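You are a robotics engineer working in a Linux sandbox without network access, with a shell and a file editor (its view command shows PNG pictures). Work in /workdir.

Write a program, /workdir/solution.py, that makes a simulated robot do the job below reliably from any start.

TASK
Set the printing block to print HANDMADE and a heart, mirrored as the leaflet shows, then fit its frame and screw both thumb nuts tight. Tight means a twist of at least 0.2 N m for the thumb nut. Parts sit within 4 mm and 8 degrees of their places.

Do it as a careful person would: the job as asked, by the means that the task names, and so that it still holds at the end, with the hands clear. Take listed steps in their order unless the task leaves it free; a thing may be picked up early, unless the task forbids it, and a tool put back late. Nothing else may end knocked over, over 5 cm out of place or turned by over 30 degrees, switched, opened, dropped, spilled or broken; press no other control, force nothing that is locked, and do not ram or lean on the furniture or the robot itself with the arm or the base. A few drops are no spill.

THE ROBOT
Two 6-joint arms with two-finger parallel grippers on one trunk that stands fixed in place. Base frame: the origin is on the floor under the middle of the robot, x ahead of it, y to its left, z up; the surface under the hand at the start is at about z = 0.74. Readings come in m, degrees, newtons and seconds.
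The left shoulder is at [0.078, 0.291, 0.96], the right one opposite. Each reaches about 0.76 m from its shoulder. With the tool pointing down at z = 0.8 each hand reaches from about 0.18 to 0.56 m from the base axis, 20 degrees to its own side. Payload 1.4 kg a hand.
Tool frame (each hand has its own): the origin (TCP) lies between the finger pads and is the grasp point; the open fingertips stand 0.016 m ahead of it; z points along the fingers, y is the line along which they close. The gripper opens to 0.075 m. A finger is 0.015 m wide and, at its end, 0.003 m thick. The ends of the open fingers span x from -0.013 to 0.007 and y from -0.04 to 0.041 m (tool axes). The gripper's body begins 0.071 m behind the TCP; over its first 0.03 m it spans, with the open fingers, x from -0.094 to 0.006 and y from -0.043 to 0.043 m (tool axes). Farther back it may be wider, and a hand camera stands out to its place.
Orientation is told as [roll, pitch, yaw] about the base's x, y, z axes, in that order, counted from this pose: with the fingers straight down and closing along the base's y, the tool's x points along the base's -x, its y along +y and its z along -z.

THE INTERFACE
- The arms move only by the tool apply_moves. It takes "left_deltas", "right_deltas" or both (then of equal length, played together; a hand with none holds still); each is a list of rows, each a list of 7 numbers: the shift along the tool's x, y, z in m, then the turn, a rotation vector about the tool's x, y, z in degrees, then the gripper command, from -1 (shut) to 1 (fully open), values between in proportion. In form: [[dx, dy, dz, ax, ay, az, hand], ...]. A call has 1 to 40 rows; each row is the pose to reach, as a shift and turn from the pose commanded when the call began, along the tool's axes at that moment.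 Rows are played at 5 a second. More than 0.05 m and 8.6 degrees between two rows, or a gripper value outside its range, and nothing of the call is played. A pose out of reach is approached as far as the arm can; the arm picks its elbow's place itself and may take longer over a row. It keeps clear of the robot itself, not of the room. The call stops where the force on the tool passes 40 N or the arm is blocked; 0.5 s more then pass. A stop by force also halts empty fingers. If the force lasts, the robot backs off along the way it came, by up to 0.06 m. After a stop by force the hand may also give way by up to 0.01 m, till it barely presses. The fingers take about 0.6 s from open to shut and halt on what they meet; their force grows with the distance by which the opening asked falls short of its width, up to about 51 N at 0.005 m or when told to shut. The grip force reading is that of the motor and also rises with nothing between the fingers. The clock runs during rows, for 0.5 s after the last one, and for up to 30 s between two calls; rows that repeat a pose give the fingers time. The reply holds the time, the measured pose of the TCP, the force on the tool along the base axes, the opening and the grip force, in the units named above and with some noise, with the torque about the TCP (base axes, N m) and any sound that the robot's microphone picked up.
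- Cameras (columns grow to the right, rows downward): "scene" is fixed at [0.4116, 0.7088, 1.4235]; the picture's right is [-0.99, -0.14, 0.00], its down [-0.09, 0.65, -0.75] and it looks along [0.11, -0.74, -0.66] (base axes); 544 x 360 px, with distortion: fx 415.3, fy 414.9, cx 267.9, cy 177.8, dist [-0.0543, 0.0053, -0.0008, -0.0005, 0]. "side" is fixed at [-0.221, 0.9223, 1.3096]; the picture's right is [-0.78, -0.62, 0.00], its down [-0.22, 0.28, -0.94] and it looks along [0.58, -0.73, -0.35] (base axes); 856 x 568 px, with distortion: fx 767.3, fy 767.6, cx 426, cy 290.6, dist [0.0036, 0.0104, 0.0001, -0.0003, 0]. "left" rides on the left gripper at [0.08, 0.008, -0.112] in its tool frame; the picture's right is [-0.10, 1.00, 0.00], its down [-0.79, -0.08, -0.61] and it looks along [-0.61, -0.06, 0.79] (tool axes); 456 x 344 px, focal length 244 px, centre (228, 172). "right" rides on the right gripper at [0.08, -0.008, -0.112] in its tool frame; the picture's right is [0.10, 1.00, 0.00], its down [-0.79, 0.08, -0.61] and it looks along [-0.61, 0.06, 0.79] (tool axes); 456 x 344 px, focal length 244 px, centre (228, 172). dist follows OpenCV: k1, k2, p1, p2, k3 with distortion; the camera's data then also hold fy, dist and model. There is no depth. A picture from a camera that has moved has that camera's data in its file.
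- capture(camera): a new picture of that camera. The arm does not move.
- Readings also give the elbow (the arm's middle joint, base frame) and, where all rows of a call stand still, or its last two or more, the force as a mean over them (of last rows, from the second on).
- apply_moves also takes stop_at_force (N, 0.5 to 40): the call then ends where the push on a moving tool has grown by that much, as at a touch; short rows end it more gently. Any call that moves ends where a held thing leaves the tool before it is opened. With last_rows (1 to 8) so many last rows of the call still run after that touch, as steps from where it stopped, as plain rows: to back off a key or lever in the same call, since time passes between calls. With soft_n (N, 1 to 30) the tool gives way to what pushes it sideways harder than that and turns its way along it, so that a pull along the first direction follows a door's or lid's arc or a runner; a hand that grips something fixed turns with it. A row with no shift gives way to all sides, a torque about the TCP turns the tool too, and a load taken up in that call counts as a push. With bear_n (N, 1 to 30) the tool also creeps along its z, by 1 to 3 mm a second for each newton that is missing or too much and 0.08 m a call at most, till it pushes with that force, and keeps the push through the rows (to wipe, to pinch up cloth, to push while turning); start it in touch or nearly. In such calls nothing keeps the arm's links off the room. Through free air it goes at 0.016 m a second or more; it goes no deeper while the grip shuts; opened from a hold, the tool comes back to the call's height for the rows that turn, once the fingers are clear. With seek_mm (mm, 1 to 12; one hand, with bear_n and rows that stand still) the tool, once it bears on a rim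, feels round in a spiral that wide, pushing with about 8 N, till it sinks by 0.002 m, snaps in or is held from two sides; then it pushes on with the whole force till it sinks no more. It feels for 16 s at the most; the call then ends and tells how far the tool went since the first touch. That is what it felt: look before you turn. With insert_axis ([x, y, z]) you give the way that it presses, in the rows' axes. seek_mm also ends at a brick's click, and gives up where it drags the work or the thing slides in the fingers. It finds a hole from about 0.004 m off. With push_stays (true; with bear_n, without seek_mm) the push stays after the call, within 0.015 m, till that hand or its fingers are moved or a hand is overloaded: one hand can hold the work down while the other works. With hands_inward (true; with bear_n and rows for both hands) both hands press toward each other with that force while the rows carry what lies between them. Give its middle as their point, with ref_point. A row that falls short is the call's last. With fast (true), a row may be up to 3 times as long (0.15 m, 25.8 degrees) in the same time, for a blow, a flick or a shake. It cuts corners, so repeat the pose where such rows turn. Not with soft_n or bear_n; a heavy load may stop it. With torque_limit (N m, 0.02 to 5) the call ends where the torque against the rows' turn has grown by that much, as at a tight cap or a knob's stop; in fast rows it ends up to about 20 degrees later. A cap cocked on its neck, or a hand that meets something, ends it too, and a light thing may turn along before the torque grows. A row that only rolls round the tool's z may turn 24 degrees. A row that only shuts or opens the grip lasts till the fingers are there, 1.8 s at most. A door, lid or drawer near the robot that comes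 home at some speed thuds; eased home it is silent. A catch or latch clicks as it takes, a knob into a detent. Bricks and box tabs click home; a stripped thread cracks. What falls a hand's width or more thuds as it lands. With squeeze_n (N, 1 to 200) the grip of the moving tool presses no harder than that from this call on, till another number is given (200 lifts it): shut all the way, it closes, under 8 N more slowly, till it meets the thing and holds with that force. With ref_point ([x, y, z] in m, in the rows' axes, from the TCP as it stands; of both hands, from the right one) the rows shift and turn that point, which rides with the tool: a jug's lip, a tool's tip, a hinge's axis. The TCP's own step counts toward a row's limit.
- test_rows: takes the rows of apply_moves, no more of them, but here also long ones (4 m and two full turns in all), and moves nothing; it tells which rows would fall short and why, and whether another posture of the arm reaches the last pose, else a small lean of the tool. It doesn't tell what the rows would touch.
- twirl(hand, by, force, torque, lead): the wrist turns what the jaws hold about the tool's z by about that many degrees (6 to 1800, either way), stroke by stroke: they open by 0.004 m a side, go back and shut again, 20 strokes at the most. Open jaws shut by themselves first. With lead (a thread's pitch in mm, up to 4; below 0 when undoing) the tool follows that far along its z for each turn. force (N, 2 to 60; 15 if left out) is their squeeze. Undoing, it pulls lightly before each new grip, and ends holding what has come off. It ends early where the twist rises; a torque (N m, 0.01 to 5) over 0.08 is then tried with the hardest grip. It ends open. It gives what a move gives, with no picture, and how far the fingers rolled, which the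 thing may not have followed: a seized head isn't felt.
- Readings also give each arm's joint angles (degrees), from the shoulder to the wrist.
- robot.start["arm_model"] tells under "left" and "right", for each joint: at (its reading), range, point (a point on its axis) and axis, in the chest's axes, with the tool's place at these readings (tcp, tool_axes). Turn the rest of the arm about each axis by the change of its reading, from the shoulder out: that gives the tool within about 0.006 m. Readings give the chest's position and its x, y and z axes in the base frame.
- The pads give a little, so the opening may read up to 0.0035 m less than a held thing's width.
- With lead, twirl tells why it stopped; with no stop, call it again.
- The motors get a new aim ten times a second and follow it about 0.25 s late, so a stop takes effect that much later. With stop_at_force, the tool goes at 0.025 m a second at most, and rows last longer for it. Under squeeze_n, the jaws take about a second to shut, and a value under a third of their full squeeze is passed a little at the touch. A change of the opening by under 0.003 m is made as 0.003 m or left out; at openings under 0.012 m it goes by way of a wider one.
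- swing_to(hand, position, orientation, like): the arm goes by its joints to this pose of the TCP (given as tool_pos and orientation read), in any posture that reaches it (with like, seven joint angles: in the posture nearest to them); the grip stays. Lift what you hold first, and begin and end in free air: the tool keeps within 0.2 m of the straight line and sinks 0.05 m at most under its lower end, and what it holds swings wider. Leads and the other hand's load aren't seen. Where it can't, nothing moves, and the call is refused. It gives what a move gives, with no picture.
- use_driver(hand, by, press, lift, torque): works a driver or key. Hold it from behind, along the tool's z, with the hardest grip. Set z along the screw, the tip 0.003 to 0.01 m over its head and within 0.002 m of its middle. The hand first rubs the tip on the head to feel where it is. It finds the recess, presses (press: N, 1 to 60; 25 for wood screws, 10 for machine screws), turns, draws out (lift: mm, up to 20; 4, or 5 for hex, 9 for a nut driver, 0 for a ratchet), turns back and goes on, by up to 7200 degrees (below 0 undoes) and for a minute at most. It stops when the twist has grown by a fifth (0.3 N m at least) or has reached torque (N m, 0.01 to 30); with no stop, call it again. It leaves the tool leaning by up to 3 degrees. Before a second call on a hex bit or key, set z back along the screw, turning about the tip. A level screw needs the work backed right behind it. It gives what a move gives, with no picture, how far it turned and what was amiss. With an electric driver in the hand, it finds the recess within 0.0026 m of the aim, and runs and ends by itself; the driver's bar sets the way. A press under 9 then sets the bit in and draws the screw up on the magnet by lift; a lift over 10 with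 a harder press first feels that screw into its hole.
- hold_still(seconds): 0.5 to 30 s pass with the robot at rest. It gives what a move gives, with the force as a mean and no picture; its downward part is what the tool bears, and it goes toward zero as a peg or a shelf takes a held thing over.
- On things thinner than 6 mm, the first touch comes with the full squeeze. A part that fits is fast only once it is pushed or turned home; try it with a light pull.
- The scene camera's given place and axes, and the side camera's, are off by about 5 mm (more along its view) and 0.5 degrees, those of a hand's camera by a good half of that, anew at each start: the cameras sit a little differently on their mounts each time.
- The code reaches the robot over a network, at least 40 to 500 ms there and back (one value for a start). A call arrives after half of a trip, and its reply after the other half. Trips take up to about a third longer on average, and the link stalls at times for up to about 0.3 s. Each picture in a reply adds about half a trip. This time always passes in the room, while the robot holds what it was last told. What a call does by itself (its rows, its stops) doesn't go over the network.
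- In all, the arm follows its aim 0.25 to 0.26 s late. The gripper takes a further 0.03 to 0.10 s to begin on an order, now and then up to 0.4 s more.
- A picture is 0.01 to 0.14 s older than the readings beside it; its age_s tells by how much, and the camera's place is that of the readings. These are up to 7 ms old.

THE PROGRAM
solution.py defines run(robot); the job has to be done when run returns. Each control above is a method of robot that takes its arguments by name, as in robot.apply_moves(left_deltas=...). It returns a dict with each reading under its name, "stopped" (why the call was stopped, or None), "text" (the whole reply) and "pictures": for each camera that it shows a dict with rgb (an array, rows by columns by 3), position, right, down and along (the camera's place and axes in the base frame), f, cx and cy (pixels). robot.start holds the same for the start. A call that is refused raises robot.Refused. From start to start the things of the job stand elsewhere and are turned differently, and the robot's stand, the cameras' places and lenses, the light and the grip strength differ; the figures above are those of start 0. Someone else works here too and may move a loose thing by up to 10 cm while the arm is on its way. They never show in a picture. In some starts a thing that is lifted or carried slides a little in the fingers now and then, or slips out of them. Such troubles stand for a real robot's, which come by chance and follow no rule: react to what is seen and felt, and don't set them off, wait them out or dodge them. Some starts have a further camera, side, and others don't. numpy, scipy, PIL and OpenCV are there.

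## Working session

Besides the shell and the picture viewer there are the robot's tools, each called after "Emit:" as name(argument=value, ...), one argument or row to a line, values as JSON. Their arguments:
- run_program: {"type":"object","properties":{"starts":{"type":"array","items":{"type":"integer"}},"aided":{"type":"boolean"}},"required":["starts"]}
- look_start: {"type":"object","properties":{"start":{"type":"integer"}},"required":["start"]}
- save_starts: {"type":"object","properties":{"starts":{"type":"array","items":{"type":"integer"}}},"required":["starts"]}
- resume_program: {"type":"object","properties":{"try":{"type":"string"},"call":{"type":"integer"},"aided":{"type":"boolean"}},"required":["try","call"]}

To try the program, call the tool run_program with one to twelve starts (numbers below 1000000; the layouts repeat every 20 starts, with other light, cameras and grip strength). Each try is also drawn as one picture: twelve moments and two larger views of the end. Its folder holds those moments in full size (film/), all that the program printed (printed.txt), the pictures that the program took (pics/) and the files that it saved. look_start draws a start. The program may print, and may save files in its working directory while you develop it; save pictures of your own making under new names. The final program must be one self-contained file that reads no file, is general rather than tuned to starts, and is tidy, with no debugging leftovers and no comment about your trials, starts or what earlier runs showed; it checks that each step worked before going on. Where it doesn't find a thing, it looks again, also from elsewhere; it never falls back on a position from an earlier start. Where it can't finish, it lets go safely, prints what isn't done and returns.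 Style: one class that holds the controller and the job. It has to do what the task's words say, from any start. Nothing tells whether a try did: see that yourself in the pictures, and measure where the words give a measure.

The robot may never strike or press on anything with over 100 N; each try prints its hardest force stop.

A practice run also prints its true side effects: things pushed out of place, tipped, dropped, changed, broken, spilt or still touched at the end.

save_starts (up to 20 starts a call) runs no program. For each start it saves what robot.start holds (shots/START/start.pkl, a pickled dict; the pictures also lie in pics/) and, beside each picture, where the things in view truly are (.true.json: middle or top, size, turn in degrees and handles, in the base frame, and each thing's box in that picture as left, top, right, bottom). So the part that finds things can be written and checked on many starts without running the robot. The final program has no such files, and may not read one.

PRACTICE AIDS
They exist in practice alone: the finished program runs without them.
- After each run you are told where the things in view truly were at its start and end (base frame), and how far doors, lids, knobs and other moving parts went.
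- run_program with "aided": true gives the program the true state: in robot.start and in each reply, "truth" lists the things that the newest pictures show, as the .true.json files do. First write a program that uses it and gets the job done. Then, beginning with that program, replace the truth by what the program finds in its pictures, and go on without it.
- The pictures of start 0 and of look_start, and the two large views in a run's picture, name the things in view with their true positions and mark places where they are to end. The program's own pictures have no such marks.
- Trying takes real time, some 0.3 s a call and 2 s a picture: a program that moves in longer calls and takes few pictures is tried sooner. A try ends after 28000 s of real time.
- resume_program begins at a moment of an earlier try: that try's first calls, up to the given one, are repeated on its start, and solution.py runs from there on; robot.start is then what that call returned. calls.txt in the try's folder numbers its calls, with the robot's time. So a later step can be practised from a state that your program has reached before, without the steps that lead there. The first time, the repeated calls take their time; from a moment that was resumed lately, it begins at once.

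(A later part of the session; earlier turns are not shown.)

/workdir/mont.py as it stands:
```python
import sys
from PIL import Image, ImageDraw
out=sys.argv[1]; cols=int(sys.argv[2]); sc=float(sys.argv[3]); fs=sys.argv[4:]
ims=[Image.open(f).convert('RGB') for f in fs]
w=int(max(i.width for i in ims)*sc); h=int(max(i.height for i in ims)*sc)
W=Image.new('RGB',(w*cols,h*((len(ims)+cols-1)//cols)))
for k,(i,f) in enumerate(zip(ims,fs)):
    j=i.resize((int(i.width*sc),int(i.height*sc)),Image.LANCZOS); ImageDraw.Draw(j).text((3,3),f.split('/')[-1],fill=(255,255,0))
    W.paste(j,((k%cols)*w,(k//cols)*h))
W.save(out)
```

Emit:
run_program(
  starts=[500,501,502,503,504,505,506,507,508,509,510,511],
)

```text
start 500: the program ran to its end; ended at 1181 s after 540 calls; force stops 1, the hardest at 40 N; side effects: none; picture: runs/059_start500/film.png
truly, at the start (base frame, m): type holder middle [0.478, 0.076, 0.768], turned -89.0 degrees; letter h block middle [0.561, -0.107, 0.766], turned -83.0 degrees; letter a block middle [0.484, 0.322, 0.766], turned -87.0 degrees; letter n block middle [0.555, 0.263, 0.766], turned -92.0 degrees; letter d block middle [0.415, 0.26, 0.766], turned -85.0 degrees; letter m block middle [0.491, -0.108, 0.766], turned -93.0 degrees; letter a block middle [0.492, -0.168, 0.766], turned -86.0 degrees; letter d block middle [0.562, -0.167, 0.766], turned 88.0 degrees; letter e block middle [0.421, -0.11, 0.766], turned 94.0 degrees; heart block middle [0.485, 0.262, 0.766], turned 91.0 degrees; locking frame middle [0.613, 0.079, 0.763], turned -89.0 degrees; thumb nut middle [0.404, 0.119, 0.754], turned -89.0 degrees; thumb nut middle [0.406, 0.031, 0.754], turned -89.0 degrees; letter t block middle [0.414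, 0.32, 0.766], turned -95.0 degrees; printing project board middle [0.523, 0.077, 0.751], turned -89.0 degrees; letter l block middle [0.554, 0.323, 0.766], turned -84.0 degrees
truly, at the end (base frame, m): type holder middle [0.481, 0.079, 0.768], turned -91.0 degrees; letter h block middle [0.479, 0.017, 0.778], turned -91.0 degrees; letter a block middle [0.48, 0.033, 0.778], turned -91.0 degrees; letter n block middle [0.48, 0.049, 0.778], turned -91.0 degrees; letter d block middle [0.48, 0.065, 0.778], turned -91.0 degrees; letter m block middle [0.48, 0.081, 0.778], turned -91.0 degrees; letter a block middle [0.48, 0.097, 0.778], turned -91.0 degrees; letter d block middle [0.481, 0.112, 0.778], turned -91.0 degrees; letter e block middle [0.481, 0.128, 0.778], turned -91.0 degrees; heart block middle [0.481, 0.144, 0.778], turned -91.0 degrees; locking frame middle [0.48, 0.08, 0.775], turned -91.0 degrees; thumb nut middle [0.482, 0.189, 0.784], turned -52.0 degrees; thumb nut middle [0.479, -0.031, 0.784], turned -92.0 degrees; letter t block middle [0.414, 0.32, 0.766], turned -95.0 degrees; letter k block middle [0.422, -0.17, 0.766], turned -89.0 degrees; letter l block middle [0.554, 0.323, 0.766], turned -84.0 degrees
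An attempt to set the D in place 7 failed: the fingers would catch the next block.
An attempt to fit the frame failed: the left hand lost its part.
An attempt to fit the frame failed: the frame can't be gripped where it seems to lie.
The printing block is set. Twist on the nuts: 0.41 and 0.42 N m.

start 501: the program ran to its end; ended at 1156 s after 526 calls; force stops 0; side effects: none; picture: runs/059_start501/film.png
truly, at the start (base frame, m): type holder middle [0.492, 0.023, 0.768], turned -90.0 degrees; letter h block middle [0.572, -0.161, 0.766], turned -84.0 degrees; letter a block middle [0.501, 0.268, 0.766], turned -88.0 degrees; letter n block middle [0.571, 0.209, 0.766], turned -93.0 degrees; letter d block middle [0.431, 0.208, 0.766], turned -86.0 degrees; letter m block middle [0.502, -0.162, 0.766], turned -94.0 degrees; letter a block middle [0.502, -0.222, 0.766], turned -87.0 degrees; letter d block middle [0.572, -0.221, 0.766], turned 87.0 degrees; letter e block middle [0.432, -0.162, 0.766], turned 93.0 degrees; heart block middle [0.501, 0.208, 0.766], turned 90.0 degrees; locking frame middle [0.627, 0.024, 0.763], turned -90.0 degrees; thumb nut middle [0.418, 0.067, 0.754], turned -90.0 degrees; thumb nut middle [0.419, -0.021, 0.754], turned -90.0 degrees; letter k block middle [0.432, -0.222, 0.766], turned -90.0 degrees; letter t block middle [0.431, 0.268, 0.766], turned -96.0 degrees; letter l block middle [0.571, 0.269, 0.766], turned -85.0 degrees
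truly, at the end (base frame, m): type holder middle [0.494, 0.024, 0.768], turned -91.0 degrees; letter h block middle [0.493, -0.04, 0.778], turned -91.0 degrees; letter a block middle [0.493, -0.024, 0.778], turned -91.0 degrees; letter n block middle [0.493, -0.009, 0.778], turned -91.0 degrees; letter d block middle [0.494, 0.007, 0.778], turned -91.0 degrees; letter m block middle [0.494, 0.023, 0.778], turned -91.0 degrees; letter a block middle [0.494, 0.039, 0.778], turned -91.0 degrees; letter d block middle [0.495, 0.055, 0.778], turned -91.0 degrees; letter e block middle [0.495, 0.071, 0.778], turned -91.0 degrees; heart block middle [0.495, 0.087, 0.778], turned -91.0 degrees; locking frame middle [0.494, 0.024, 0.775], turned -91.0 degrees; thumb nut middle [0.496, 0.134, 0.784], turned -125.0 degrees; thumb nut middle [0.491, -0.086, 0.784], turned -134.0 degrees; letter t block middle [0.431, 0.268, 0.766], turned -96.0 degrees; letter k block middle [0.432, -0.222, 0.766], turned -90.0 degrees; letter l block middle [0.571, 0.269, 0.766], turned -85.0 degrees
An attempt to set the N in place 3 failed: the fingers would catch the next block.
The printing block is set. Twist on the nuts: 0.43 and 0.38 N m.

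start 502: the program ran to its end; ended at 1539 s after 633 calls; force stops 0; side effects: none; picture: runs/059_start502/film.png
truly, at the start (base frame, m): type holder middle [0.479, 0.082, 0.768], turned -91.0 degrees; letter h block middle [0.556, -0.105, 0.766], turned -85.0 degrees; letter a block middle [0.493, 0.326, 0.766], turned -89.0 degrees; letter n block middle [0.562, 0.265, 0.766], turned -94.0 degrees; letter d block middle [0.422, 0.268, 0.766], turned -87.0 degrees; letter m block middle [0.486, -0.104, 0.766], turned -95.0 degrees; letter a block middle [0.485, -0.164, 0.766], turned -88.0 degrees; letter d block middle [0.555, -0.165, 0.766], turned 86.0 degrees; letter e block middle [0.416, -0.102, 0.766], turned 92.0 degrees; heart block middle [0.492, 0.266, 0.766], turned 89.0 degrees; locking frame middle [0.614, 0.079, 0.763], turned -91.0 degrees; thumb nut middle [0.407, 0.127, 0.754], turned -91.0 degrees; thumb nut middle [0.406, 0.039, 0.754], turned -91.0 degrees; letter t block middle [0.423, 0.328, 0.766], turned -97.0 degrees; letter k block middle [0.415, -0.162, 0.766], turned -91.0 degrees; letter l block middle [0.563, 0.325, 0.766], turned -86.0 degrees
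truly, at the end (base frame, m): type holder middle [0.481, 0.08, 0.768], turned -92.0 degrees; letter h block middle [0.478, 0.016, 0.778], turned -92.0 degrees; letter a block middle [0.479, 0.032, 0.778], turned -92.0 degrees; letter n block middle [0.479, 0.048, 0.778], turned -92.0 degrees; letter d block middle [0.48, 0.064, 0.778], turned -92.0 degrees; letter m block middle [0.481, 0.08, 0.778], turned -92.0 degrees; letter a block middle [0.481, 0.096, 0.778], turned -92.0 degrees; letter d block middle [0.482, 0.111, 0.778], turned -92.0 degrees; letter e block middle [0.483, 0.127, 0.778], turned -92.0 degrees; heart block middle [0.483, 0.143, 0.778], turned -92.0 degrees; locking frame middle [0.481, 0.08, 0.775], turned -92.0 degrees; thumb nut middle [0.485, 0.19, 0.784], turned -51.0 degrees; thumb nut middle [0.477, -0.03, 0.784], turned -138.0 degrees; letter t block middle [0.424, 0.327, 0.766], turned -97.0 degrees; letter k block middle [0.415, -0.162, 0.766], turned -91.0 degrees; letter l block middle [0.564, 0.325, 0.766], turned -86.0 degrees
An attempt to fit the frame failed: the left hand lost its part.
An attempt to fit the frame failed: the frame can't be gripped where it seems to lie.
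An attempt to fit the frame failed: the frame is not seen where it should be.
An attempt to fit the frame failed: the frame is not seen where it should be.
An attempt to fit the frame failed: the frame is not seen where it should be.
An attempt to fit the frame failed: the frame is not seen where it should be.
An attempt to fit the frame failed: the frame can't be gripped where it seems to lie.
The printing block is set. Twist on the nuts: 0.36 and 0.39 N m.

start 503: the program ran to its end; ended at 1080 s after 506 calls; force stops 0; side effects: none; picture: runs/059_start503/film.png
truly, at the start (base frame, m): type holder middle [0.474, 0.006, 0.768], turned -88.0 degrees; letter h block middle [0.559, -0.176, 0.766], turned -82.0 degrees; letter a block middle [0.476, 0.252, 0.766], turned -86.0 degrees; letter n block middle [0.548, 0.194, 0.766], turned -91.0 degrees; letter d block middle [0.408, 0.19, 0.766], turned -84.0 degrees; letter m block middle [0.489, -0.178, 0.766], turned -92.0 degrees; letter a block middle [0.491, -0.238, 0.766], turned -85.0 degrees; letter d block middle [0.561, -0.236, 0.766], turned 89.0 degrees; letter e block middle [0.419, -0.18, 0.766], turned 95.0 degrees; heart block middle [0.478, 0.192, 0.766], turned 92.0 degrees; locking frame middle [0.608, 0.01, 0.763], turned -88.0 degrees; thumb nut middle [0.399, 0.048, 0.754], turned -88.0 degrees; thumb nut middle [0.402, -0.04, 0.754], turned -88.0 degrees; letter t block middle [0.407, 0.25, 0.766], turned -94.0 degrees; printing project board middle [0.519, 0.008, 0.751], turned -88.0 degrees; letter l block middle [0.546, 0.254, 0.766], turned -83.0 degrees
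truly, at the end (base frame, m): type holder middle [0.474, 0.004, 0.768], turned -91.0 degrees; letter h block middle [0.473, -0.061, 0.778], turned -91.0 degrees; letter a block middle [0.473, -0.045, 0.778], turned -91.0 degrees; letter n block middle [0.473, -0.029, 0.778], turned -91.0 degrees; letter d block middle [0.473, -0.013, 0.778], turned -91.0 degrees; letter m block middle [0.473, 0.003, 0.778], turned -91.0 degrees; letter a block middle [0.474, 0.018, 0.778], turned -91.0 degrees; letter d block middle [0.474, 0.034, 0.778], turned -91.0 degrees; letter e block middle [0.474, 0.05, 0.778], turned -91.0 degrees; heart block middle [0.474, 0.066, 0.778], turned -91.0 degrees; locking frame middle [0.474, 0.004, 0.775], turned -91.0 degrees; thumb nut middle [0.475, 0.114, 0.784], turned -95.0 degrees; thumb nut middle [0.473, -0.106, 0.784], turned -134.0 degrees; letter t block middle [0.407, 0.25, 0.766], turned -94.0 degrees; letter k block middle [0.421, -0.24, 0.766], turned -88.0 degrees; letter l block middle [0.546, 0.254, 0.766], turned -83.0 degrees
The printing block is set. Twist on the nuts: 0.40 and 0.42 N m.

start 504: the program ran to its end; ended at 1147 s after 508 calls; force stops 0; side effects: none; picture: runs/059_start504/film.png
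truly, at the start (base frame, m): type holder middle [0.478, 0.047, 0.768], turned -90.0 degrees; letter h block middle [0.56, -0.138, 0.766], turned -84.0 degrees; letter a block middle [0.487, 0.292, 0.766], turned -88.0 degrees; letter n block middle [0.557, 0.232, 0.766], turned -93.0 degrees; letter d block middle [0.417, 0.231, 0.766], turned -86.0 degrees; letter m block middle [0.49, -0.138, 0.766], turned -94.0 degrees; letter a block middle [0.49, -0.198, 0.766], turned -87.0 degrees; letter d block middle [0.56, -0.198, 0.766], turned 87.0 degrees; letter e block middle [0.42, -0.139, 0.766], turned 93.0 degrees; heart block middle [0.487, 0.232, 0.766], turned 90.0 degrees; locking frame middle [0.613, 0.048, 0.763], turned -90.0 degrees; thumb nut middle [0.405, 0.09, 0.754], turned -90.0 degrees; thumb nut middle [0.406, 0.002, 0.754], turned -90.0 degrees; letter t block middle [0.417, 0.291, 0.766], turned -96.0 degrees; letter l block middle [0.557, 0.292, 0.766], turned -85.0 degrees; printing project board middle [0.523, 0.047, 0.751], turned -90.0 degrees
truly, at the end (base frame, m): type holder middle [0.48, 0.048, 0.768], turned -91.0 degrees; letter h block middle [0.479, -0.016, 0.778], turned -91.0 degrees; letter a block middle [0.479, 0.0, 0.778], turned -91.0 degrees; letter n block middle [0.48, 0.016, 0.778], turned -92.0 degrees; letter d block middle [0.48, 0.032, 0.778], turned -92.0 degrees; letter m block middle [0.48, 0.048, 0.778], turned -92.0 degrees; letter a block middle [0.481, 0.064, 0.778], turned -91.0 degrees; letter d block middle [0.481, 0.08, 0.778], turned -91.0 degrees; letter e block middle [0.482, 0.096, 0.778], turned -91.0 degrees; heart block middle [0.482, 0.112, 0.778], turned -90.0 degrees; locking frame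 middle [0.48, 0.048, 0.775], turned -92.0 degrees; thumb nut middle [0.483, 0.158, 0.784], turned -7.0 degrees; thumb nut middle [0.478, -0.062, 0.784], turned -81.0 degrees; letter t block middle [0.417, 0.291, 0.766], turned -96.0 degrees; letter k block middle [0.42, -0.199, 0.766], turned -90.0 degrees; letter l block middle [0.557, 0.292, 0.766], turned -85.0 degrees
The printing block is set. Twist on the nuts: 0.40 and 0.41 N m.

start 505: the program ran to its end; ended at 1172 s after 517 calls; force stops 0; side effects: none; picture: runs/059_start505/film.png
truly, at the start (base frame, m): type holder middle [0.473, 0.053, 0.768], turned -87.0 degrees; letter h block middle [0.562, -0.128, 0.766], turned -81.0 degrees; letter a block middle [0.471, 0.299, 0.766], turned -85.0 degrees; letter n block middle [0.544, 0.242, 0.766], turned -90.0 degrees; letter d block middle [0.404, 0.235, 0.766], turned -83.0 degrees; letter m block middle [0.492, -0.131, 0.766], turned -91.0 degrees; letter a block middle [0.495, -0.191, 0.766], turned -84.0 degrees; letter d block middle [0.565, -0.187, 0.766], turned 90.0 degrees; letter e block middle [0.423, -0.134, 0.766], turned 96.0 degrees; heart block middle [0.474, 0.239, 0.766], turned 93.0 degrees; locking frame middle [0.608, 0.06, 0.763], turned -87.0 degrees; thumb nut middle [0.398, 0.094, 0.754], turned -87.0 degrees; thumb nut middle [0.403, 0.006, 0.754], turned -87.0 degrees; letter t block middle [0.402, 0.295, 0.766], turned -93.0 degrees; letter k block middle [0.425, -0.194, 0.766], turned -87.0 degrees; letter l block middle [0.541, 0.302, 0.766], turned -82.0 degrees
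truly, at the end (base frame, m): type holder middle [0.476, 0.055, 0.768], turned -89.0 degrees; letter h block middle [0.477, -0.01, 0.778], turned -89.0 degrees; letter a block middle [0.477, 0.006, 0.778], turned -89.0 degrees; letter n block middle [0.477, 0.022, 0.778], turned -89.0 degrees; letter d block middle [0.476, 0.038, 0.778], turned -89.0 degrees; letter m block middle [0.476, 0.054, 0.778], turned -89.0 degrees; letter a block middle [0.476, 0.069, 0.778], turned -89.0 degrees; letter d block middle [0.475, 0.085, 0.778], turned -89.0 degrees; letter e block middle [0.475, 0.101, 0.778], turned -89.0 degrees; heart block middle [0.474, 0.117, 0.778], turned -88.0 degrees; locking frame middle [0.476, 0.055, 0.775], turned -89.0 degrees; thumb nut middle [0.473, 0.165, 0.784], turned -111.0 degrees; thumb nut middle [0.479, -0.055, 0.784], turned -125.0 degrees; letter t block middle [0.402, 0.295, 0.766], turned -93.0 degrees; letter k block middle [0.425, -0.194, 0.766], turned -87.0 degrees; letter l block middle [0.541, 0.302, 0.766], turned -82.0 degrees
The printing block is set. Twist on the nuts: 0.40 and 0.39 N m.

start 506: the program ran to its end; ended at 1252 s after 560 calls; force stops 0; side effects: none; picture: runs/059_start506/film.png
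truly, at the start (base frame, m): type holder middle [0.478, 0.054, 0.768], turned -91.0 degrees; letter h block middle [0.556, -0.132, 0.766], turned -85.0 degrees; letter a block middle [0.491, 0.299, 0.766], turned -89.0 degrees; letter n block middle [0.56, 0.238, 0.766], turned -94.0 degrees; letter d block middle [0.42, 0.24, 0.766], turned -87.0 degrees; letter m block middle [0.486, -0.131, 0.766], turned -95.0 degrees; letter a block middle [0.485, -0.191, 0.766], turned -88.0 degrees; letter d block middle [0.555, -0.192, 0.766], turned 86.0 degrees; letter e block middle [0.416, -0.13, 0.766], turned 92.0 degrees; heart block middle [0.49, 0.239, 0.766], turned 89.0 degrees; locking frame middle [0.613, 0.052, 0.763], turned -91.0 degrees; thumb nut middle [0.406, 0.099, 0.754], turned -91.0 degrees; thumb nut middle [0.405, 0.011, 0.754], turned -91.0 degrees; letter t block middle [0.421, 0.3, 0.766], turned -97.0 degrees; letter k block middle [0.415, -0.19, 0.766], turned -91.0 degrees; letter l block middle [0.561, 0.298, 0.766], turned -86.0 degrees
truly, at the end (base frame, m): type holder middle [0.481, 0.048, 0.768], turned -93.0 degrees; letter h block middle [0.478, -0.016, 0.778], turned -93.0 degrees; letter a block middle [0.478, 0.0, 0.778], turned -93.0 degrees; letter n block middle [0.479, 0.015, 0.778], turned -93.0 degrees; letter d block middle [0.48, 0.031, 0.778], turned -93.0 degrees; letter m block middle [0.481, 0.047, 0.778], turned -92.0 degrees; letter a block middle [0.481, 0.063, 0.778], turned -92.0 degrees; letter d block middle [0.482, 0.079, 0.778], turned -92.0 degrees; letter e block middle [0.483, 0.095, 0.778], turned -92.0 degrees; heart block middle [0.483, 0.111, 0.778], turned -92.0 degrees; locking frame middle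 [0.481, 0.048, 0.775], turned -93.0 degrees; thumb nut middle [0.486, 0.158, 0.784], turned -140.0 degrees; thumb nut middle [0.475, -0.062, 0.784], turned -65.0 degrees; letter t block middle [0.421, 0.3, 0.766], turned -97.0 degrees; letter k block middle [0.416, -0.19, 0.766], turned -91.0 degrees; letter l block middle [0.561, 0.298, 0.766], turned -86.0 degrees
An attempt to set the right nut on its stud failed: the nut is not seen where it should be.
The printing block is set. Twist on the nuts: 0.40 and 0.45 N m.

start 507: the program ran to its end; ended at 1286 s after 548 calls; force stops 0; side effects: none; picture: runs/059_start507/film.png
truly, at the start (base frame, m): type holder middle [0.477, 0.082, 0.768], turned -91.0 degrees; letter h block middle [0.555, -0.104, 0.766], turned -85.0 degrees; letter a block middle [0.49, 0.326, 0.766], turned -89.0 degrees; letter n block middle [0.559, 0.266, 0.766], turned -94.0 degrees; letter d block middle [0.419, 0.267, 0.766], turned -87.0 degrees; letter m block middle [0.485, -0.104, 0.766], turned -95.0 degrees; letter a block middle [0.485, -0.164, 0.766], turned -88.0 degrees; letter d block middle [0.555, -0.164, 0.766], turned 86.0 degrees; letter e block middle [0.415, -0.103, 0.766], turned 92.0 degrees; heart block middle [0.489, 0.266, 0.766], turned 89.0 degrees; locking frame middle [0.612, 0.08, 0.763], turned -91.0 degrees; thumb nut middle [0.405, 0.126, 0.754], turned -91.0 degrees; thumb nut middle [0.404, 0.038, 0.754], turned -91.0 degrees; letter t block middle [0.42, 0.327, 0.766], turned -97.0 degrees; letter k block middle [0.415, -0.163, 0.766], turned -91.0 degrees; letter l block middle [0.56, 0.326, 0.766], turned -86.0 degrees
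truly, at the end (base frame, m): type holder middle [0.477, 0.083, 0.768], turned -91.0 degrees; letter h block middle [0.476, 0.019, 0.778], turned -91.0 degrees; letter a block middle [0.476, 0.034, 0.778], turned -91.0 degrees; letter n block middle [0.476, 0.05, 0.778], turned -91.0 degrees; letter d block middle [0.477, 0.066, 0.778], turned -91.0 degrees; letter m block middle [0.477, 0.082, 0.778], turned -91.0 degrees; letter a block middle [0.477, 0.098, 0.778], turned -91.0 degrees; letter d block middle [0.478, 0.114, 0.778], turned -91.0 degrees; letter e block middle [0.478, 0.129, 0.778], turned -91.0 degrees; heart block middle [0.478, 0.146, 0.778], turned -92.0 degrees; locking frame middle [0.477, 0.083, 0.775], turned -91.0 degrees; thumb nut middle [0.48, 0.193, 0.784], turned -174.0 degrees; thumb nut middle [0.475, -0.027, 0.784], turned -109.0 degrees; letter t block middle [0.42, 0.327, 0.766], turned -97.0 degrees; letter k block middle [0.415, -0.163, 0.766], turned -91.0 degrees; letter l block middle [0.56, 0.326, 0.766], turned -86.0 degrees
The printing block is set. Twist on the nuts: 0.42 and 0.39 N m.

start 508: the program ran to its end; ended at 1363 s after 597 calls; force stops 0; side effects: none; picture: runs/059_start508/film.png
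truly, at the start (base frame, m): type holder middle [0.488, 0.079, 0.768], turned -88.0 degrees; letter h block middle [0.575, -0.103, 0.766], turned -82.0 degrees; letter a block middle [0.488, 0.324, 0.766], turned -86.0 degrees; letter n block middle [0.56, 0.267, 0.766], turned -91.0 degrees; letter d block middle [0.42, 0.261, 0.766], turned -84.0 degrees; letter m block middle [0.505, -0.106, 0.766], turned -92.0 degrees; letter a block middle [0.508, -0.166, 0.766], turned -85.0 degrees; letter d block middle [0.578, -0.163, 0.766], turned 89.0 degrees; letter e block middle [0.436, -0.109, 0.766], turned 95.0 degrees; heart block middle [0.49, 0.264, 0.766], turned 92.0 degrees; locking frame middle [0.623, 0.084, 0.763], turned -88.0 degrees; thumb nut middle [0.413, 0.119, 0.754], turned -88.0 degrees; thumb nut middle [0.417, 0.032, 0.754], turned -88.0 degrees; letter t block middle [0.418, 0.321, 0.766], turned -94.0 degrees; letter l block middle [0.558, 0.327, 0.766], turned -83.0 degrees; printing project board middle [0.533, 0.08, 0.751], turned -88.0 degrees
truly, at the end (base frame, m): type holder middle [0.491, 0.082, 0.768], turned -89.0 degrees; letter h block middle [0.491, 0.019, 0.778], turned -89.0 degrees; letter a block middle [0.491, 0.035, 0.778], turned -89.0 degrees; letter n block middle [0.491, 0.051, 0.778], turned -89.0 degrees; letter d block middle [0.491, 0.067, 0.778], turned -89.0 degrees; letter m block middle [0.491, 0.083, 0.778], turned -89.0 degrees; letter a block middle [0.49, 0.099, 0.778], turned -89.0 degrees; letter d block middle [0.49, 0.115, 0.778], turned -89.0 degrees; letter e block middle [0.49, 0.13, 0.778], turned -89.0 degrees; heart block middle [0.49, 0.146, 0.778], turned -89.0 degrees; locking frame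 middle [0.491, 0.082, 0.775], turned -89.0 degrees; thumb nut middle [0.489, 0.192, 0.784], turned -105.0 degrees; thumb nut middle [0.492, -0.028, 0.784], turned -60.0 degrees; letter t block middle [0.418, 0.321, 0.766], turned -94.0 degrees; letter k block middle [0.438, -0.168, 0.766], turned -88.0 degrees; letter l block middle [0.557, 0.326, 0.766], turned -83.0 degrees
An attempt to screw the right nut tight failed: the holder is not seen where it should be.
The printing block is set. Twist on the nuts: 0.36 and 0.36 N m.

start 509: the program ran to its end; ended at 1189 s after 515 calls; force stops 0; side effects: none; picture: runs/059_start509/film.png
truly, at the start (base frame, m): type holder middle [0.467, 0.084, 0.768], turned -90.0 degrees; letter h block middle [0.548, -0.101, 0.766], turned -84.0 degrees; letter a block middle [0.477, 0.329, 0.766], turned -88.0 degrees; letter n block middle [0.547, 0.269, 0.766], turned -93.0 degrees; letter d block middle [0.407, 0.269, 0.766], turned -86.0 degrees; letter m block middle [0.478, -0.101, 0.766], turned -94.0 degrees; letter a block middle [0.478, -0.161, 0.766], turned -87.0 degrees; letter d block middle [0.548, -0.161, 0.766], turned 87.0 degrees; letter e block middle [0.408, -0.101, 0.766], turned 93.0 degrees; heart block middle [0.477, 0.269, 0.766], turned 90.0 degrees; locking frame middle [0.602, 0.084, 0.763], turned -90.0 degrees; thumb nut middle [0.394, 0.128, 0.754], turned -90.0 degrees; thumb nut middle [0.394, 0.04, 0.754], turned -90.0 degrees; letter t block middle [0.407, 0.329, 0.766], turned -96.0 degrees; printing project board middle [0.512, 0.084, 0.751], turned -90.0 degrees; letter l block middle [0.547, 0.329, 0.766], turned -85.0 degrees
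truly, at the end (base frame, m): type holder middle [0.471, 0.087, 0.768], turned -91.0 degrees; letter h block middle [0.47, 0.022, 0.778], turned -91.0 degrees; letter a block middle [0.47, 0.038, 0.778], turned -91.0 degrees; letter n block middle [0.471, 0.054, 0.778], turned -91.0 degrees; letter d block middle [0.471, 0.07, 0.778], turned -91.0 degrees; letter m block middle [0.471, 0.085, 0.778], turned -91.0 degrees; letter a block middle [0.472, 0.101, 0.778], turned -91.0 degrees; letter d block middle [0.472, 0.117, 0.778], turned -91.0 degrees; letter e block middle [0.472, 0.133, 0.778], turned -91.0 degrees; heart block middle [0.472, 0.149, 0.778], turned -91.0 degrees; locking frame middle [0.472, 0.087, 0.775], turned -91.0 degrees; thumb nut middle [0.473, 0.197, 0.784], turned -127.0 degrees; thumb nut middle [0.47, -0.023, 0.784], turned -120.0 degrees; letter t block middle [0.407, 0.329, 0.766], turned -96.0 degrees; letter k block middle [0.408, -0.161, 0.766], turned -90.0 degrees; letter l block middle [0.547, 0.329, 0.766], turned -85.0 degrees
The printing block is set. Twist on the nuts: 0.39 and 0.38 N m.

start 510: the program ran to its end; ended at 1212 s after 527 calls; force stops 0; side effects: none; picture: runs/059_start510/film.png
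truly, at the start (base frame, m): type holder middle [0.478, 0.086, 0.768], turned -90.0 degrees; letter h block middle [0.558, -0.099, 0.766], turned -84.0 degrees; letter a block middle [0.488, 0.331, 0.766], turned -88.0 degrees; letter n block middle [0.558, 0.271, 0.766], turned -93.0 degrees; letter d block middle [0.418, 0.271, 0.766], turned -86.0 degrees; letter m block middle [0.488, -0.099, 0.766], turned -94.0 degrees; letter a block middle [0.488, -0.159, 0.766], turned -87.0 degrees; letter d block middle [0.558, -0.159, 0.766], turned 87.0 degrees; letter e block middle [0.418, -0.099, 0.766], turned 93.0 degrees; heart block middle [0.488, 0.271, 0.766], turned 90.0 degrees; locking frame middle [0.613, 0.086, 0.763], turned -90.0 degrees; thumb nut middle [0.405, 0.13, 0.754], turned -90.0 degrees; thumb nut middle [0.405, 0.042, 0.754], turned -90.0 degrees; letter t block middle [0.418, 0.331, 0.766], turned -96.0 degrees; letter k block middle [0.418, -0.159, 0.766], turned -90.0 degrees; letter l block middle [0.558, 0.331, 0.766], turned -85.0 degrees
truly, at the end (base frame, m): type holder middle [0.479, 0.09, 0.768], turned -91.0 degrees; letter h block middle [0.478, 0.027, 0.778], turned -91.0 degrees; letter a block middle [0.478, 0.043, 0.778], turned -91.0 degrees; letter n block middle [0.478, 0.059, 0.778], turned -91.0 degrees; letter d block middle [0.478, 0.075, 0.778], turned -92.0 degrees; letter m block middle [0.479, 0.091, 0.778], turned -91.0 degrees; letter a block middle [0.479, 0.107, 0.778], turned -91.0 degrees; letter d block middle [0.479, 0.123, 0.778], turned -91.0 degrees; letter e block middle [0.479, 0.139, 0.778], turned -91.0 degrees; heart block middle [0.479, 0.154, 0.778], turned -91.0 degrees; locking frame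 middle [0.478, 0.091, 0.775], turned -91.0 degrees; thumb nut middle [0.48, 0.2, 0.784], turned 92.0 degrees; thumb nut middle [0.477, -0.02, 0.784], turned -102.0 degrees; letter t block middle [0.418, 0.331, 0.766], turned -96.0 degrees; letter k block middle [0.418, -0.159, 0.766], turned -90.0 degrees; letter l block middle [0.558, 0.331, 0.766], turned -85.0 degrees
The printing block is set. Twist on the nuts: 0.42 and 0.37 N m.

start 511: the program ran to its end; ended at 1199 s after 510 calls; force stops 0; side effects: none; picture: runs/059_start511/film.png
truly, at the start (base frame, m): type holder middle [0.469, 0.071, 0.768], turned -88.0 degrees; letter h block middle [0.557, -0.111, 0.766], turned -82.0 degrees; letter a block middle [0.47, 0.316, 0.766], turned -86.0 degrees; letter n block middle [0.542, 0.259, 0.766], turned -91.0 degrees; letter d block middle [0.402, 0.253, 0.766], turned -84.0 degrees; letter m block middle [0.487, -0.114, 0.766], turned -92.0 degrees; letter a block middle [0.489, -0.174, 0.766], turned -85.0 degrees; letter d block middle [0.559, -0.171, 0.766], turned 89.0 degrees; letter e block middle [0.417, -0.116, 0.766], turned 95.0 degrees; heart block middle [0.472, 0.256, 0.766], turned 92.0 degrees; locking frame middle [0.604, 0.076, 0.763], turned -88.0 degrees; thumb nut middle [0.395, 0.112, 0.754], turned -88.0 degrees; thumb nut middle [0.398, 0.024, 0.754], turned -88.0 degrees; letter t block middle [0.4, 0.313, 0.766], turned -94.0 degrees; letter k block middle [0.419, -0.176, 0.766], turned -88.0 degrees; letter l block middle [0.539, 0.319, 0.766], turned -83.0 degrees
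truly, at the end (base frame, m): type holder middle [0.471, 0.068, 0.768], turned -89.0 degrees; letter h block middle [0.472, 0.003, 0.778], turned -89.0 degrees; letter a block middle [0.471, 0.019, 0.778], turned -89.0 degrees; letter n block middle [0.471, 0.035, 0.778], turned -89.0 degrees; letter d block middle [0.471, 0.051, 0.778], turned -89.0 degrees; letter m block middle [0.47, 0.067, 0.778], turned -89.0 degrees; letter a block middle [0.47, 0.082, 0.778], turned -89.0 degrees; letter d block middle [0.47, 0.098, 0.778], turned -89.0 degrees; letter e block middle [0.47, 0.114, 0.778], turned -89.0 degrees; heart block middle [0.469, 0.13, 0.778], turned -89.0 degrees; locking frame middle [0.47, 0.067, 0.775], turned -89.0 degrees; thumb nut middle [0.469, 0.178, 0.784], turned -105.0 degrees; thumb nut middle [0.473, -0.042, 0.784], turned -124.0 degrees; letter t block middle [0.4, 0.313, 0.766], turned -94.0 degrees; letter k block middle [0.42, -0.177, 0.766], turned -88.0 degrees; letter l block middle [0.54, 0.318, 0.766], turned -83.0 degrees
The printing block is set. Twist on the nuts: 0.39 and 0.36 N m.
```

View /workdir/runs/059_start500/film.png

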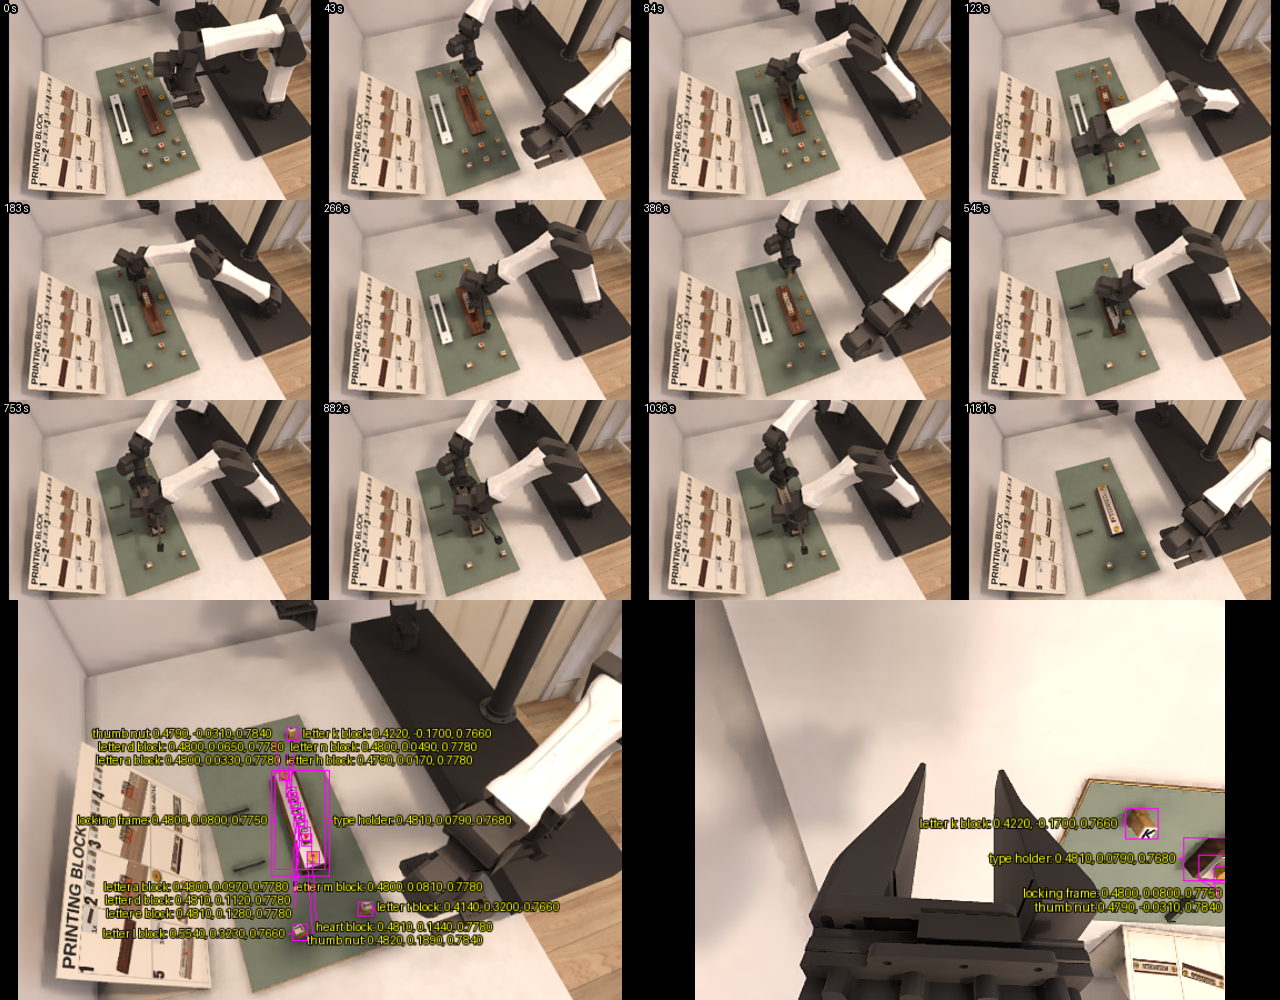

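```bash
cd /workdir && cmp solution.py solution_v12_tidy.py && echo same; grep -n -i "stop\|force" runs/059_start500/calls.txt | head; sed -n '200,290p' runs/059_start500/calls.txt | awk '{printf "%s:%s:%s ", $1,$2,substr($4,1,1)}'; echo; ls runs/059_start500/pics/*.png | xargs -n1 basename | sed -n '66,100p' | tr '\n' ' '; ls runs/059_start500/film
```

```text
same
200:432.4:c 201:438.7:a 202:440.6:a 203:442.3:a 204:444.1:a 205:444.1:c 206:452.9:a 207:455.7:a 208:455.8:c 209:458.7:a 210:460.2:a 211:462.0:a 212:470.6:a 213:473.4:a 214:473.5:c 215:475.2:a 216:475.3:c 217:481.8:a 218:483.8:a 219:485.8:a 220:487.6:a 221:487.7:c 222:493.4:a 223:493.5:c 224:500.6:a 225:500.8:c 226:502.9:a 227:503.9:a 228:505.3:a 229:507.1:a 230:507.2:c 231:510.3:a 232:516.0:a 233:516.0:c 234:523.8:a 235:523.9:c 236:533.1:a 237:533.2:c 238:535.1:a 239:536.1:a 240:537.5:a 241:539.3:a 242:539.4:c 243:544.7:a 244:549.9:a 245:550.0:c 246:550.5:c 247:552.1:a 248:552.2:c 249:552.7:c 250:554.9:a 251:554.9:c 252:555.4:c 253:557.0:a 254:557.1:c 255:557.5:c 256:559.7:a 257:559.8:c 258:560.1:c 259:561.7:a 260:563.5:a 261:568.7:a 262:573.3:a 263:573.4:c 264:576.1:a 265:577.9:a 266:582.3:a 267:588.5:a 268:588.5:c 269:591.6:a 270:593.4:a 271:599.9:a 272:604.6:a 273:604.7:c 274:606.9:a 275:608.7:a 276:610.5:a 277:613.9:a 278:614.0:c 279:615.6:a 280:616.8:a 281:618.3:a 282:618.4:c 283:620.0:a 284:621.8:a 285:621.9:c 286:626.2:a 287:633.0:a 288:633.1:c 289:635.2:a 290:636.5:a 
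274_left.png 276_left.png 278_left.png 283_left.png 287_left.png 288_right.png 290_left.png 291_right.png 293_left.png 294_right.png 296_left.png 297_right.png 299_left.png 300_right.png 305_left.png 311_right.png 316_left.png 322_left.png 326_left.png 329_left.png 332_right.png 339_right.png 344_right.png 347_right.png 350_left.png 354_left.png 356_right.png 360_left.png 367_left.png 375_left.png 382_left.png 389_left.png 397_left.png 404_left.png 411_left.png 00_0s.png
01_43s.png
02_84s.png
03_123s.png
04_183s.png
05_266s.png
06_386s.png
07_545s.png
08_753s.png
09_882s.png
10_1036s.png
11_1181s.png
```

```bash
cd /workdir && ls runs/059_start500/pics/*.png | xargs -n1 basename | sed -n '54,72p' | tr '\n' ' '; P=runs/059_start500/pics; python3 mont.py tmp/o.png 4 0.8 $(ls $P/*.png | sed -n '57,72p'); python3 - <<'E'
import glob,cv2,numpy as np
ims=[]
for s in range(500,512):
    f=sorted(glob.glob(f'/workdir/runs/059_start{s}/pics/*.png'))[-1]
    im=cv2.imread(f)[40:260,40:430].copy(); cv2.putText(im,str(s),(4,18),0,0.6,(0,255,255),2); ims.append(im)
cv2.imwrite('/workdir/tmp/e.png',np.vstack([np.hstack(ims[i:i+4]) for i in range(0,12,4)]))
E
```

```text
225_right.png 230_left.png 235_left.png 237_left.png 243_left.png 246_left.png 253_left.png 255_left.png 261_left.png 263_left.png 265_left.png 270_left.png 274_left.png 276_left.png 278_left.png 283_left.png 287_left.png 288_right.png 290_left.png 
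```

View /workdir/tmp/o.png

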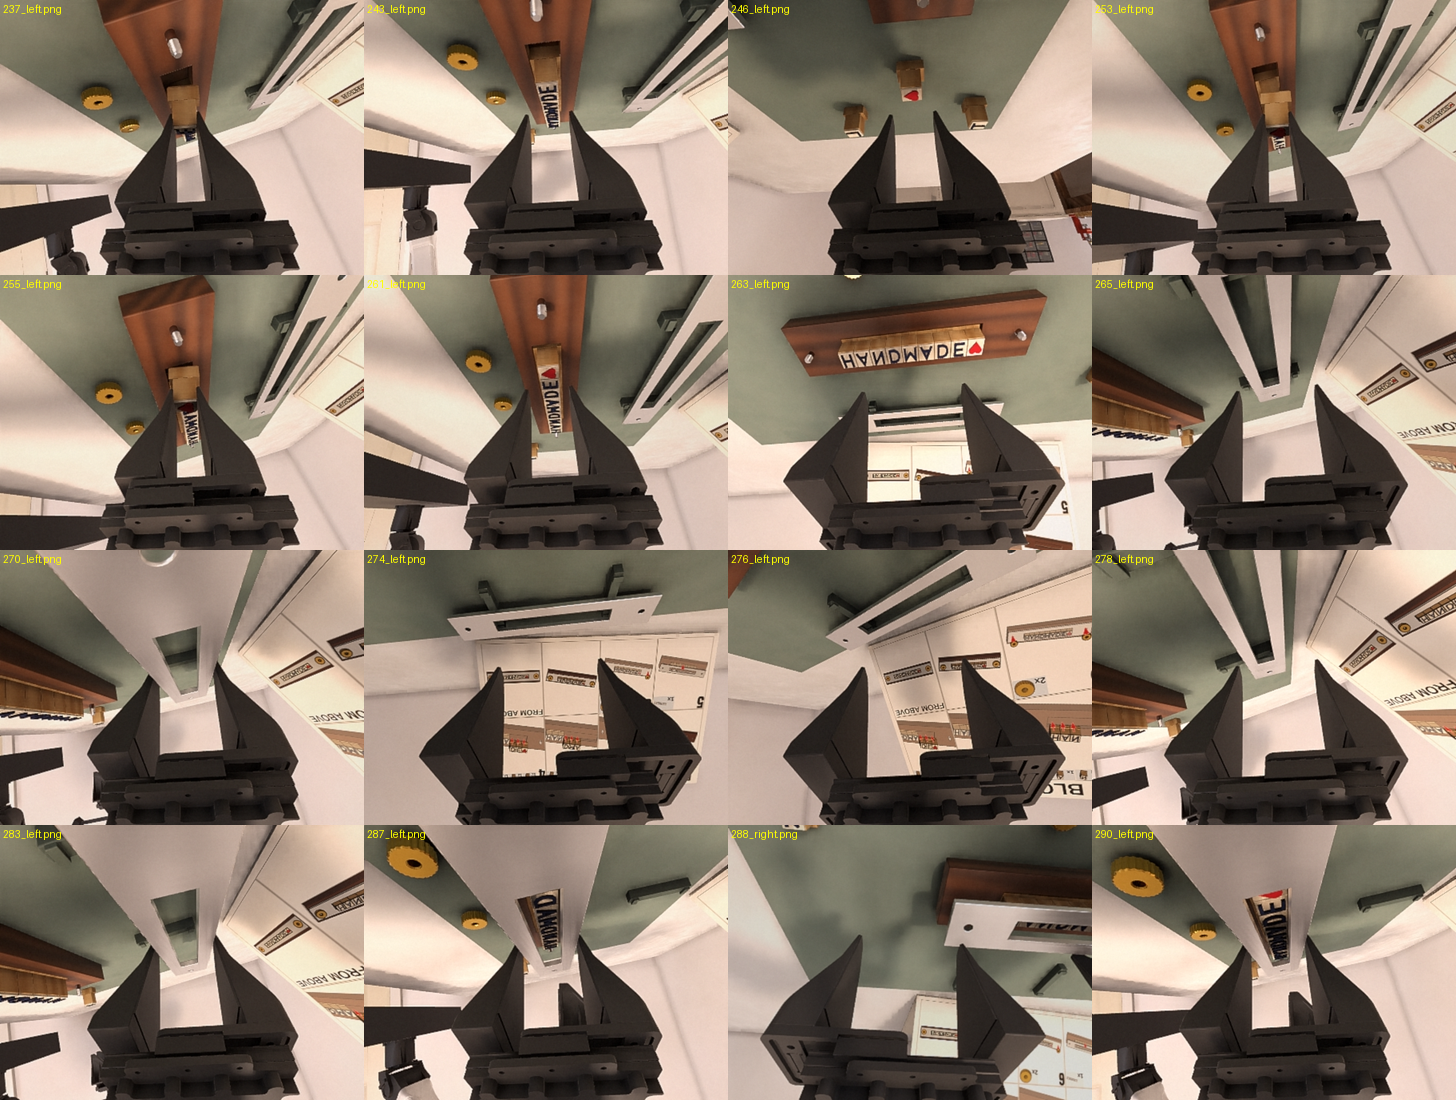

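View /workdir/tmp/e.png

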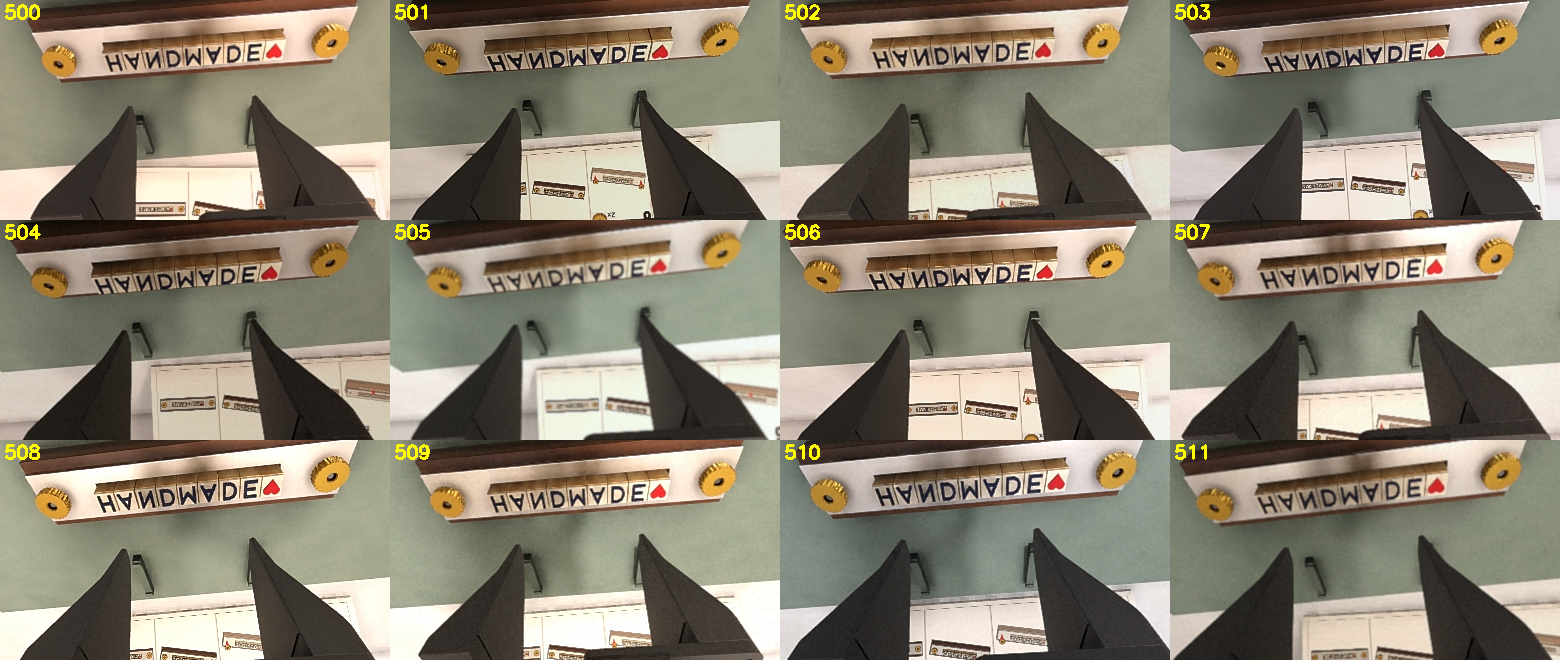

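```bash
cd /workdir && for s in 502 506 508; do echo $s; ls runs/059_start$s/pics/*.png | xargs -n1 basename | sed 's/.png//; s/_left/l/; s/_right/r/; s/_scene/S/' | awk '{printf "%d:%s ", NR,$1}' | cut -d' ' -f50-; echo; done
```

```text
502
50:212r 51:217l 52:224l 53:226l 54:231l 55:235l 56:241l 57:243l 58:249l 59:251l 60:253l 61:259l 62:263l 63:267l 64:270l 65:274l 66:275l 67:278l 68:282l 69:283l 70:286l 71:289S 72:291l 73:293l 74:295l 75:298r 76:300r 77:302r 78:306l 79:307l 80:309S 81:311l 82:313l 83:315l 84:318r 85:320r 86:322r 87:326l 88:327l 89:330l 90:333l 91:342l 92:345l 93:350l 94:354l 95:355r 96:359l 97:360r 98:364l 99:365r 100:367l 101:368r 102:370l 103:371r 104:373l 105:374r 106:376l 107:377r 108:381l 109:382r 110:385l 111:386r 112:388l 113:389r 114:392l 115:393r 116:395l 117:396r 118:399l 119:400r 120:405l 121:410r 122:415l 123:422l 124:425l 125:428l 126:431r 127:438r 128:441r 129:444r 130:448l 131:451l 132:453r 133:458l 134:465l 135:473l 136:480l 137:487l 138:495l 139:502l 140:509l 141:516l 142:524l 143:531l 144:538l 145:545l 146:553l 147:568r 148:571r 149:573l 150:578r 151:586r 152:593r 153:600r 154:607r 155:615r 156:622r 157:629r 158:636r 159:643r 160:651r 161:658r 162:665r 163:672r 164:691l 

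506
50:213r 51:217r 52:222l 53:228l 54:230l 55:235l 56:239l 57:246l 58:250l 59:255l 60:257l 61:260l 62:265l 63:268l 64:269r 65:273l 66:274r 67:277l 68:278r 69:281l 70:282r 71:284l 72:285r 73:288l 74:289r 75:291l 76:292r 77:297l 78:303r 79:308l 80:314l 81:317l 82:320l 83:323r 84:330r 85:335r 86:336r 87:339r 88:343r 89:345r 90:351r 91:355r 92:358r 93:361l 94:364l 95:367r 96:373l 97:380l 98:388l 99:395l 100:402l 101:410l 102:417l 103:425l 104:432l 105:439l 106:447l 107:454l 108:461l 109:469l 110:487r 111:491r 112:493l 113:498r 114:505r 115:512r 116:520r 117:527r 118:534r 119:542r 120:549r 121:556r 122:563r 123:571r 124:578r 125:585r 126:592r 127:600r 128:616l 

508
50:208l 51:213l 52:215l 53:221l 54:224r 55:231r 56:235r 57:240l 58:246l 59:248l 60:254l 61:257l 62:265l 63:268l 64:273l 65:275l 66:278l 67:283l 68:286l 69:287r 70:291l 71:292r 72:294l 73:295r 74:298l 75:300r 76:302l 77:303r 78:306l 79:307r 80:309l 81:310r 82:315l 83:321r 84:326l 85:331l 86:335l 87:338l 88:341r 89:347r 90:350r 91:354r 92:357l 93:360l 94:362r 95:369l 96:376l 97:383l 98:391l 99:398l 100:405l 101:413l 102:420l 103:428l 104:435l 105:442l 106:450l 107:457l 108:464l 109:478r 110:480r 111:482l 112:487r 113:495r 114:502r 115:510r 116:511r 117:519l 118:522r 119:524r 120:526l 121:530r 122:537r 123:545r 124:552r 125:559r 126:566r 127:574r 128:581r 129:588r 130:595r 131:603r 132:610r 133:617r 134:624r 135:632r 136:639r 137:653l 
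```

```bash
cd /workdir && A=runs/059_start502/pics; B=runs/059_start506/pics; C=runs/059_start508/pics; python3 mont.py tmp/o.png 4 0.8 $A/259_left.png $A/263_left.png $A/270_left.png $A/330_left.png $B/330_right.png $B/335_right.png $B/339_right.png $B/343_right.png $C/502_right.png $C/510_right.png $C/511_right.png $C/519_left.png
```

```text
(no output)
```

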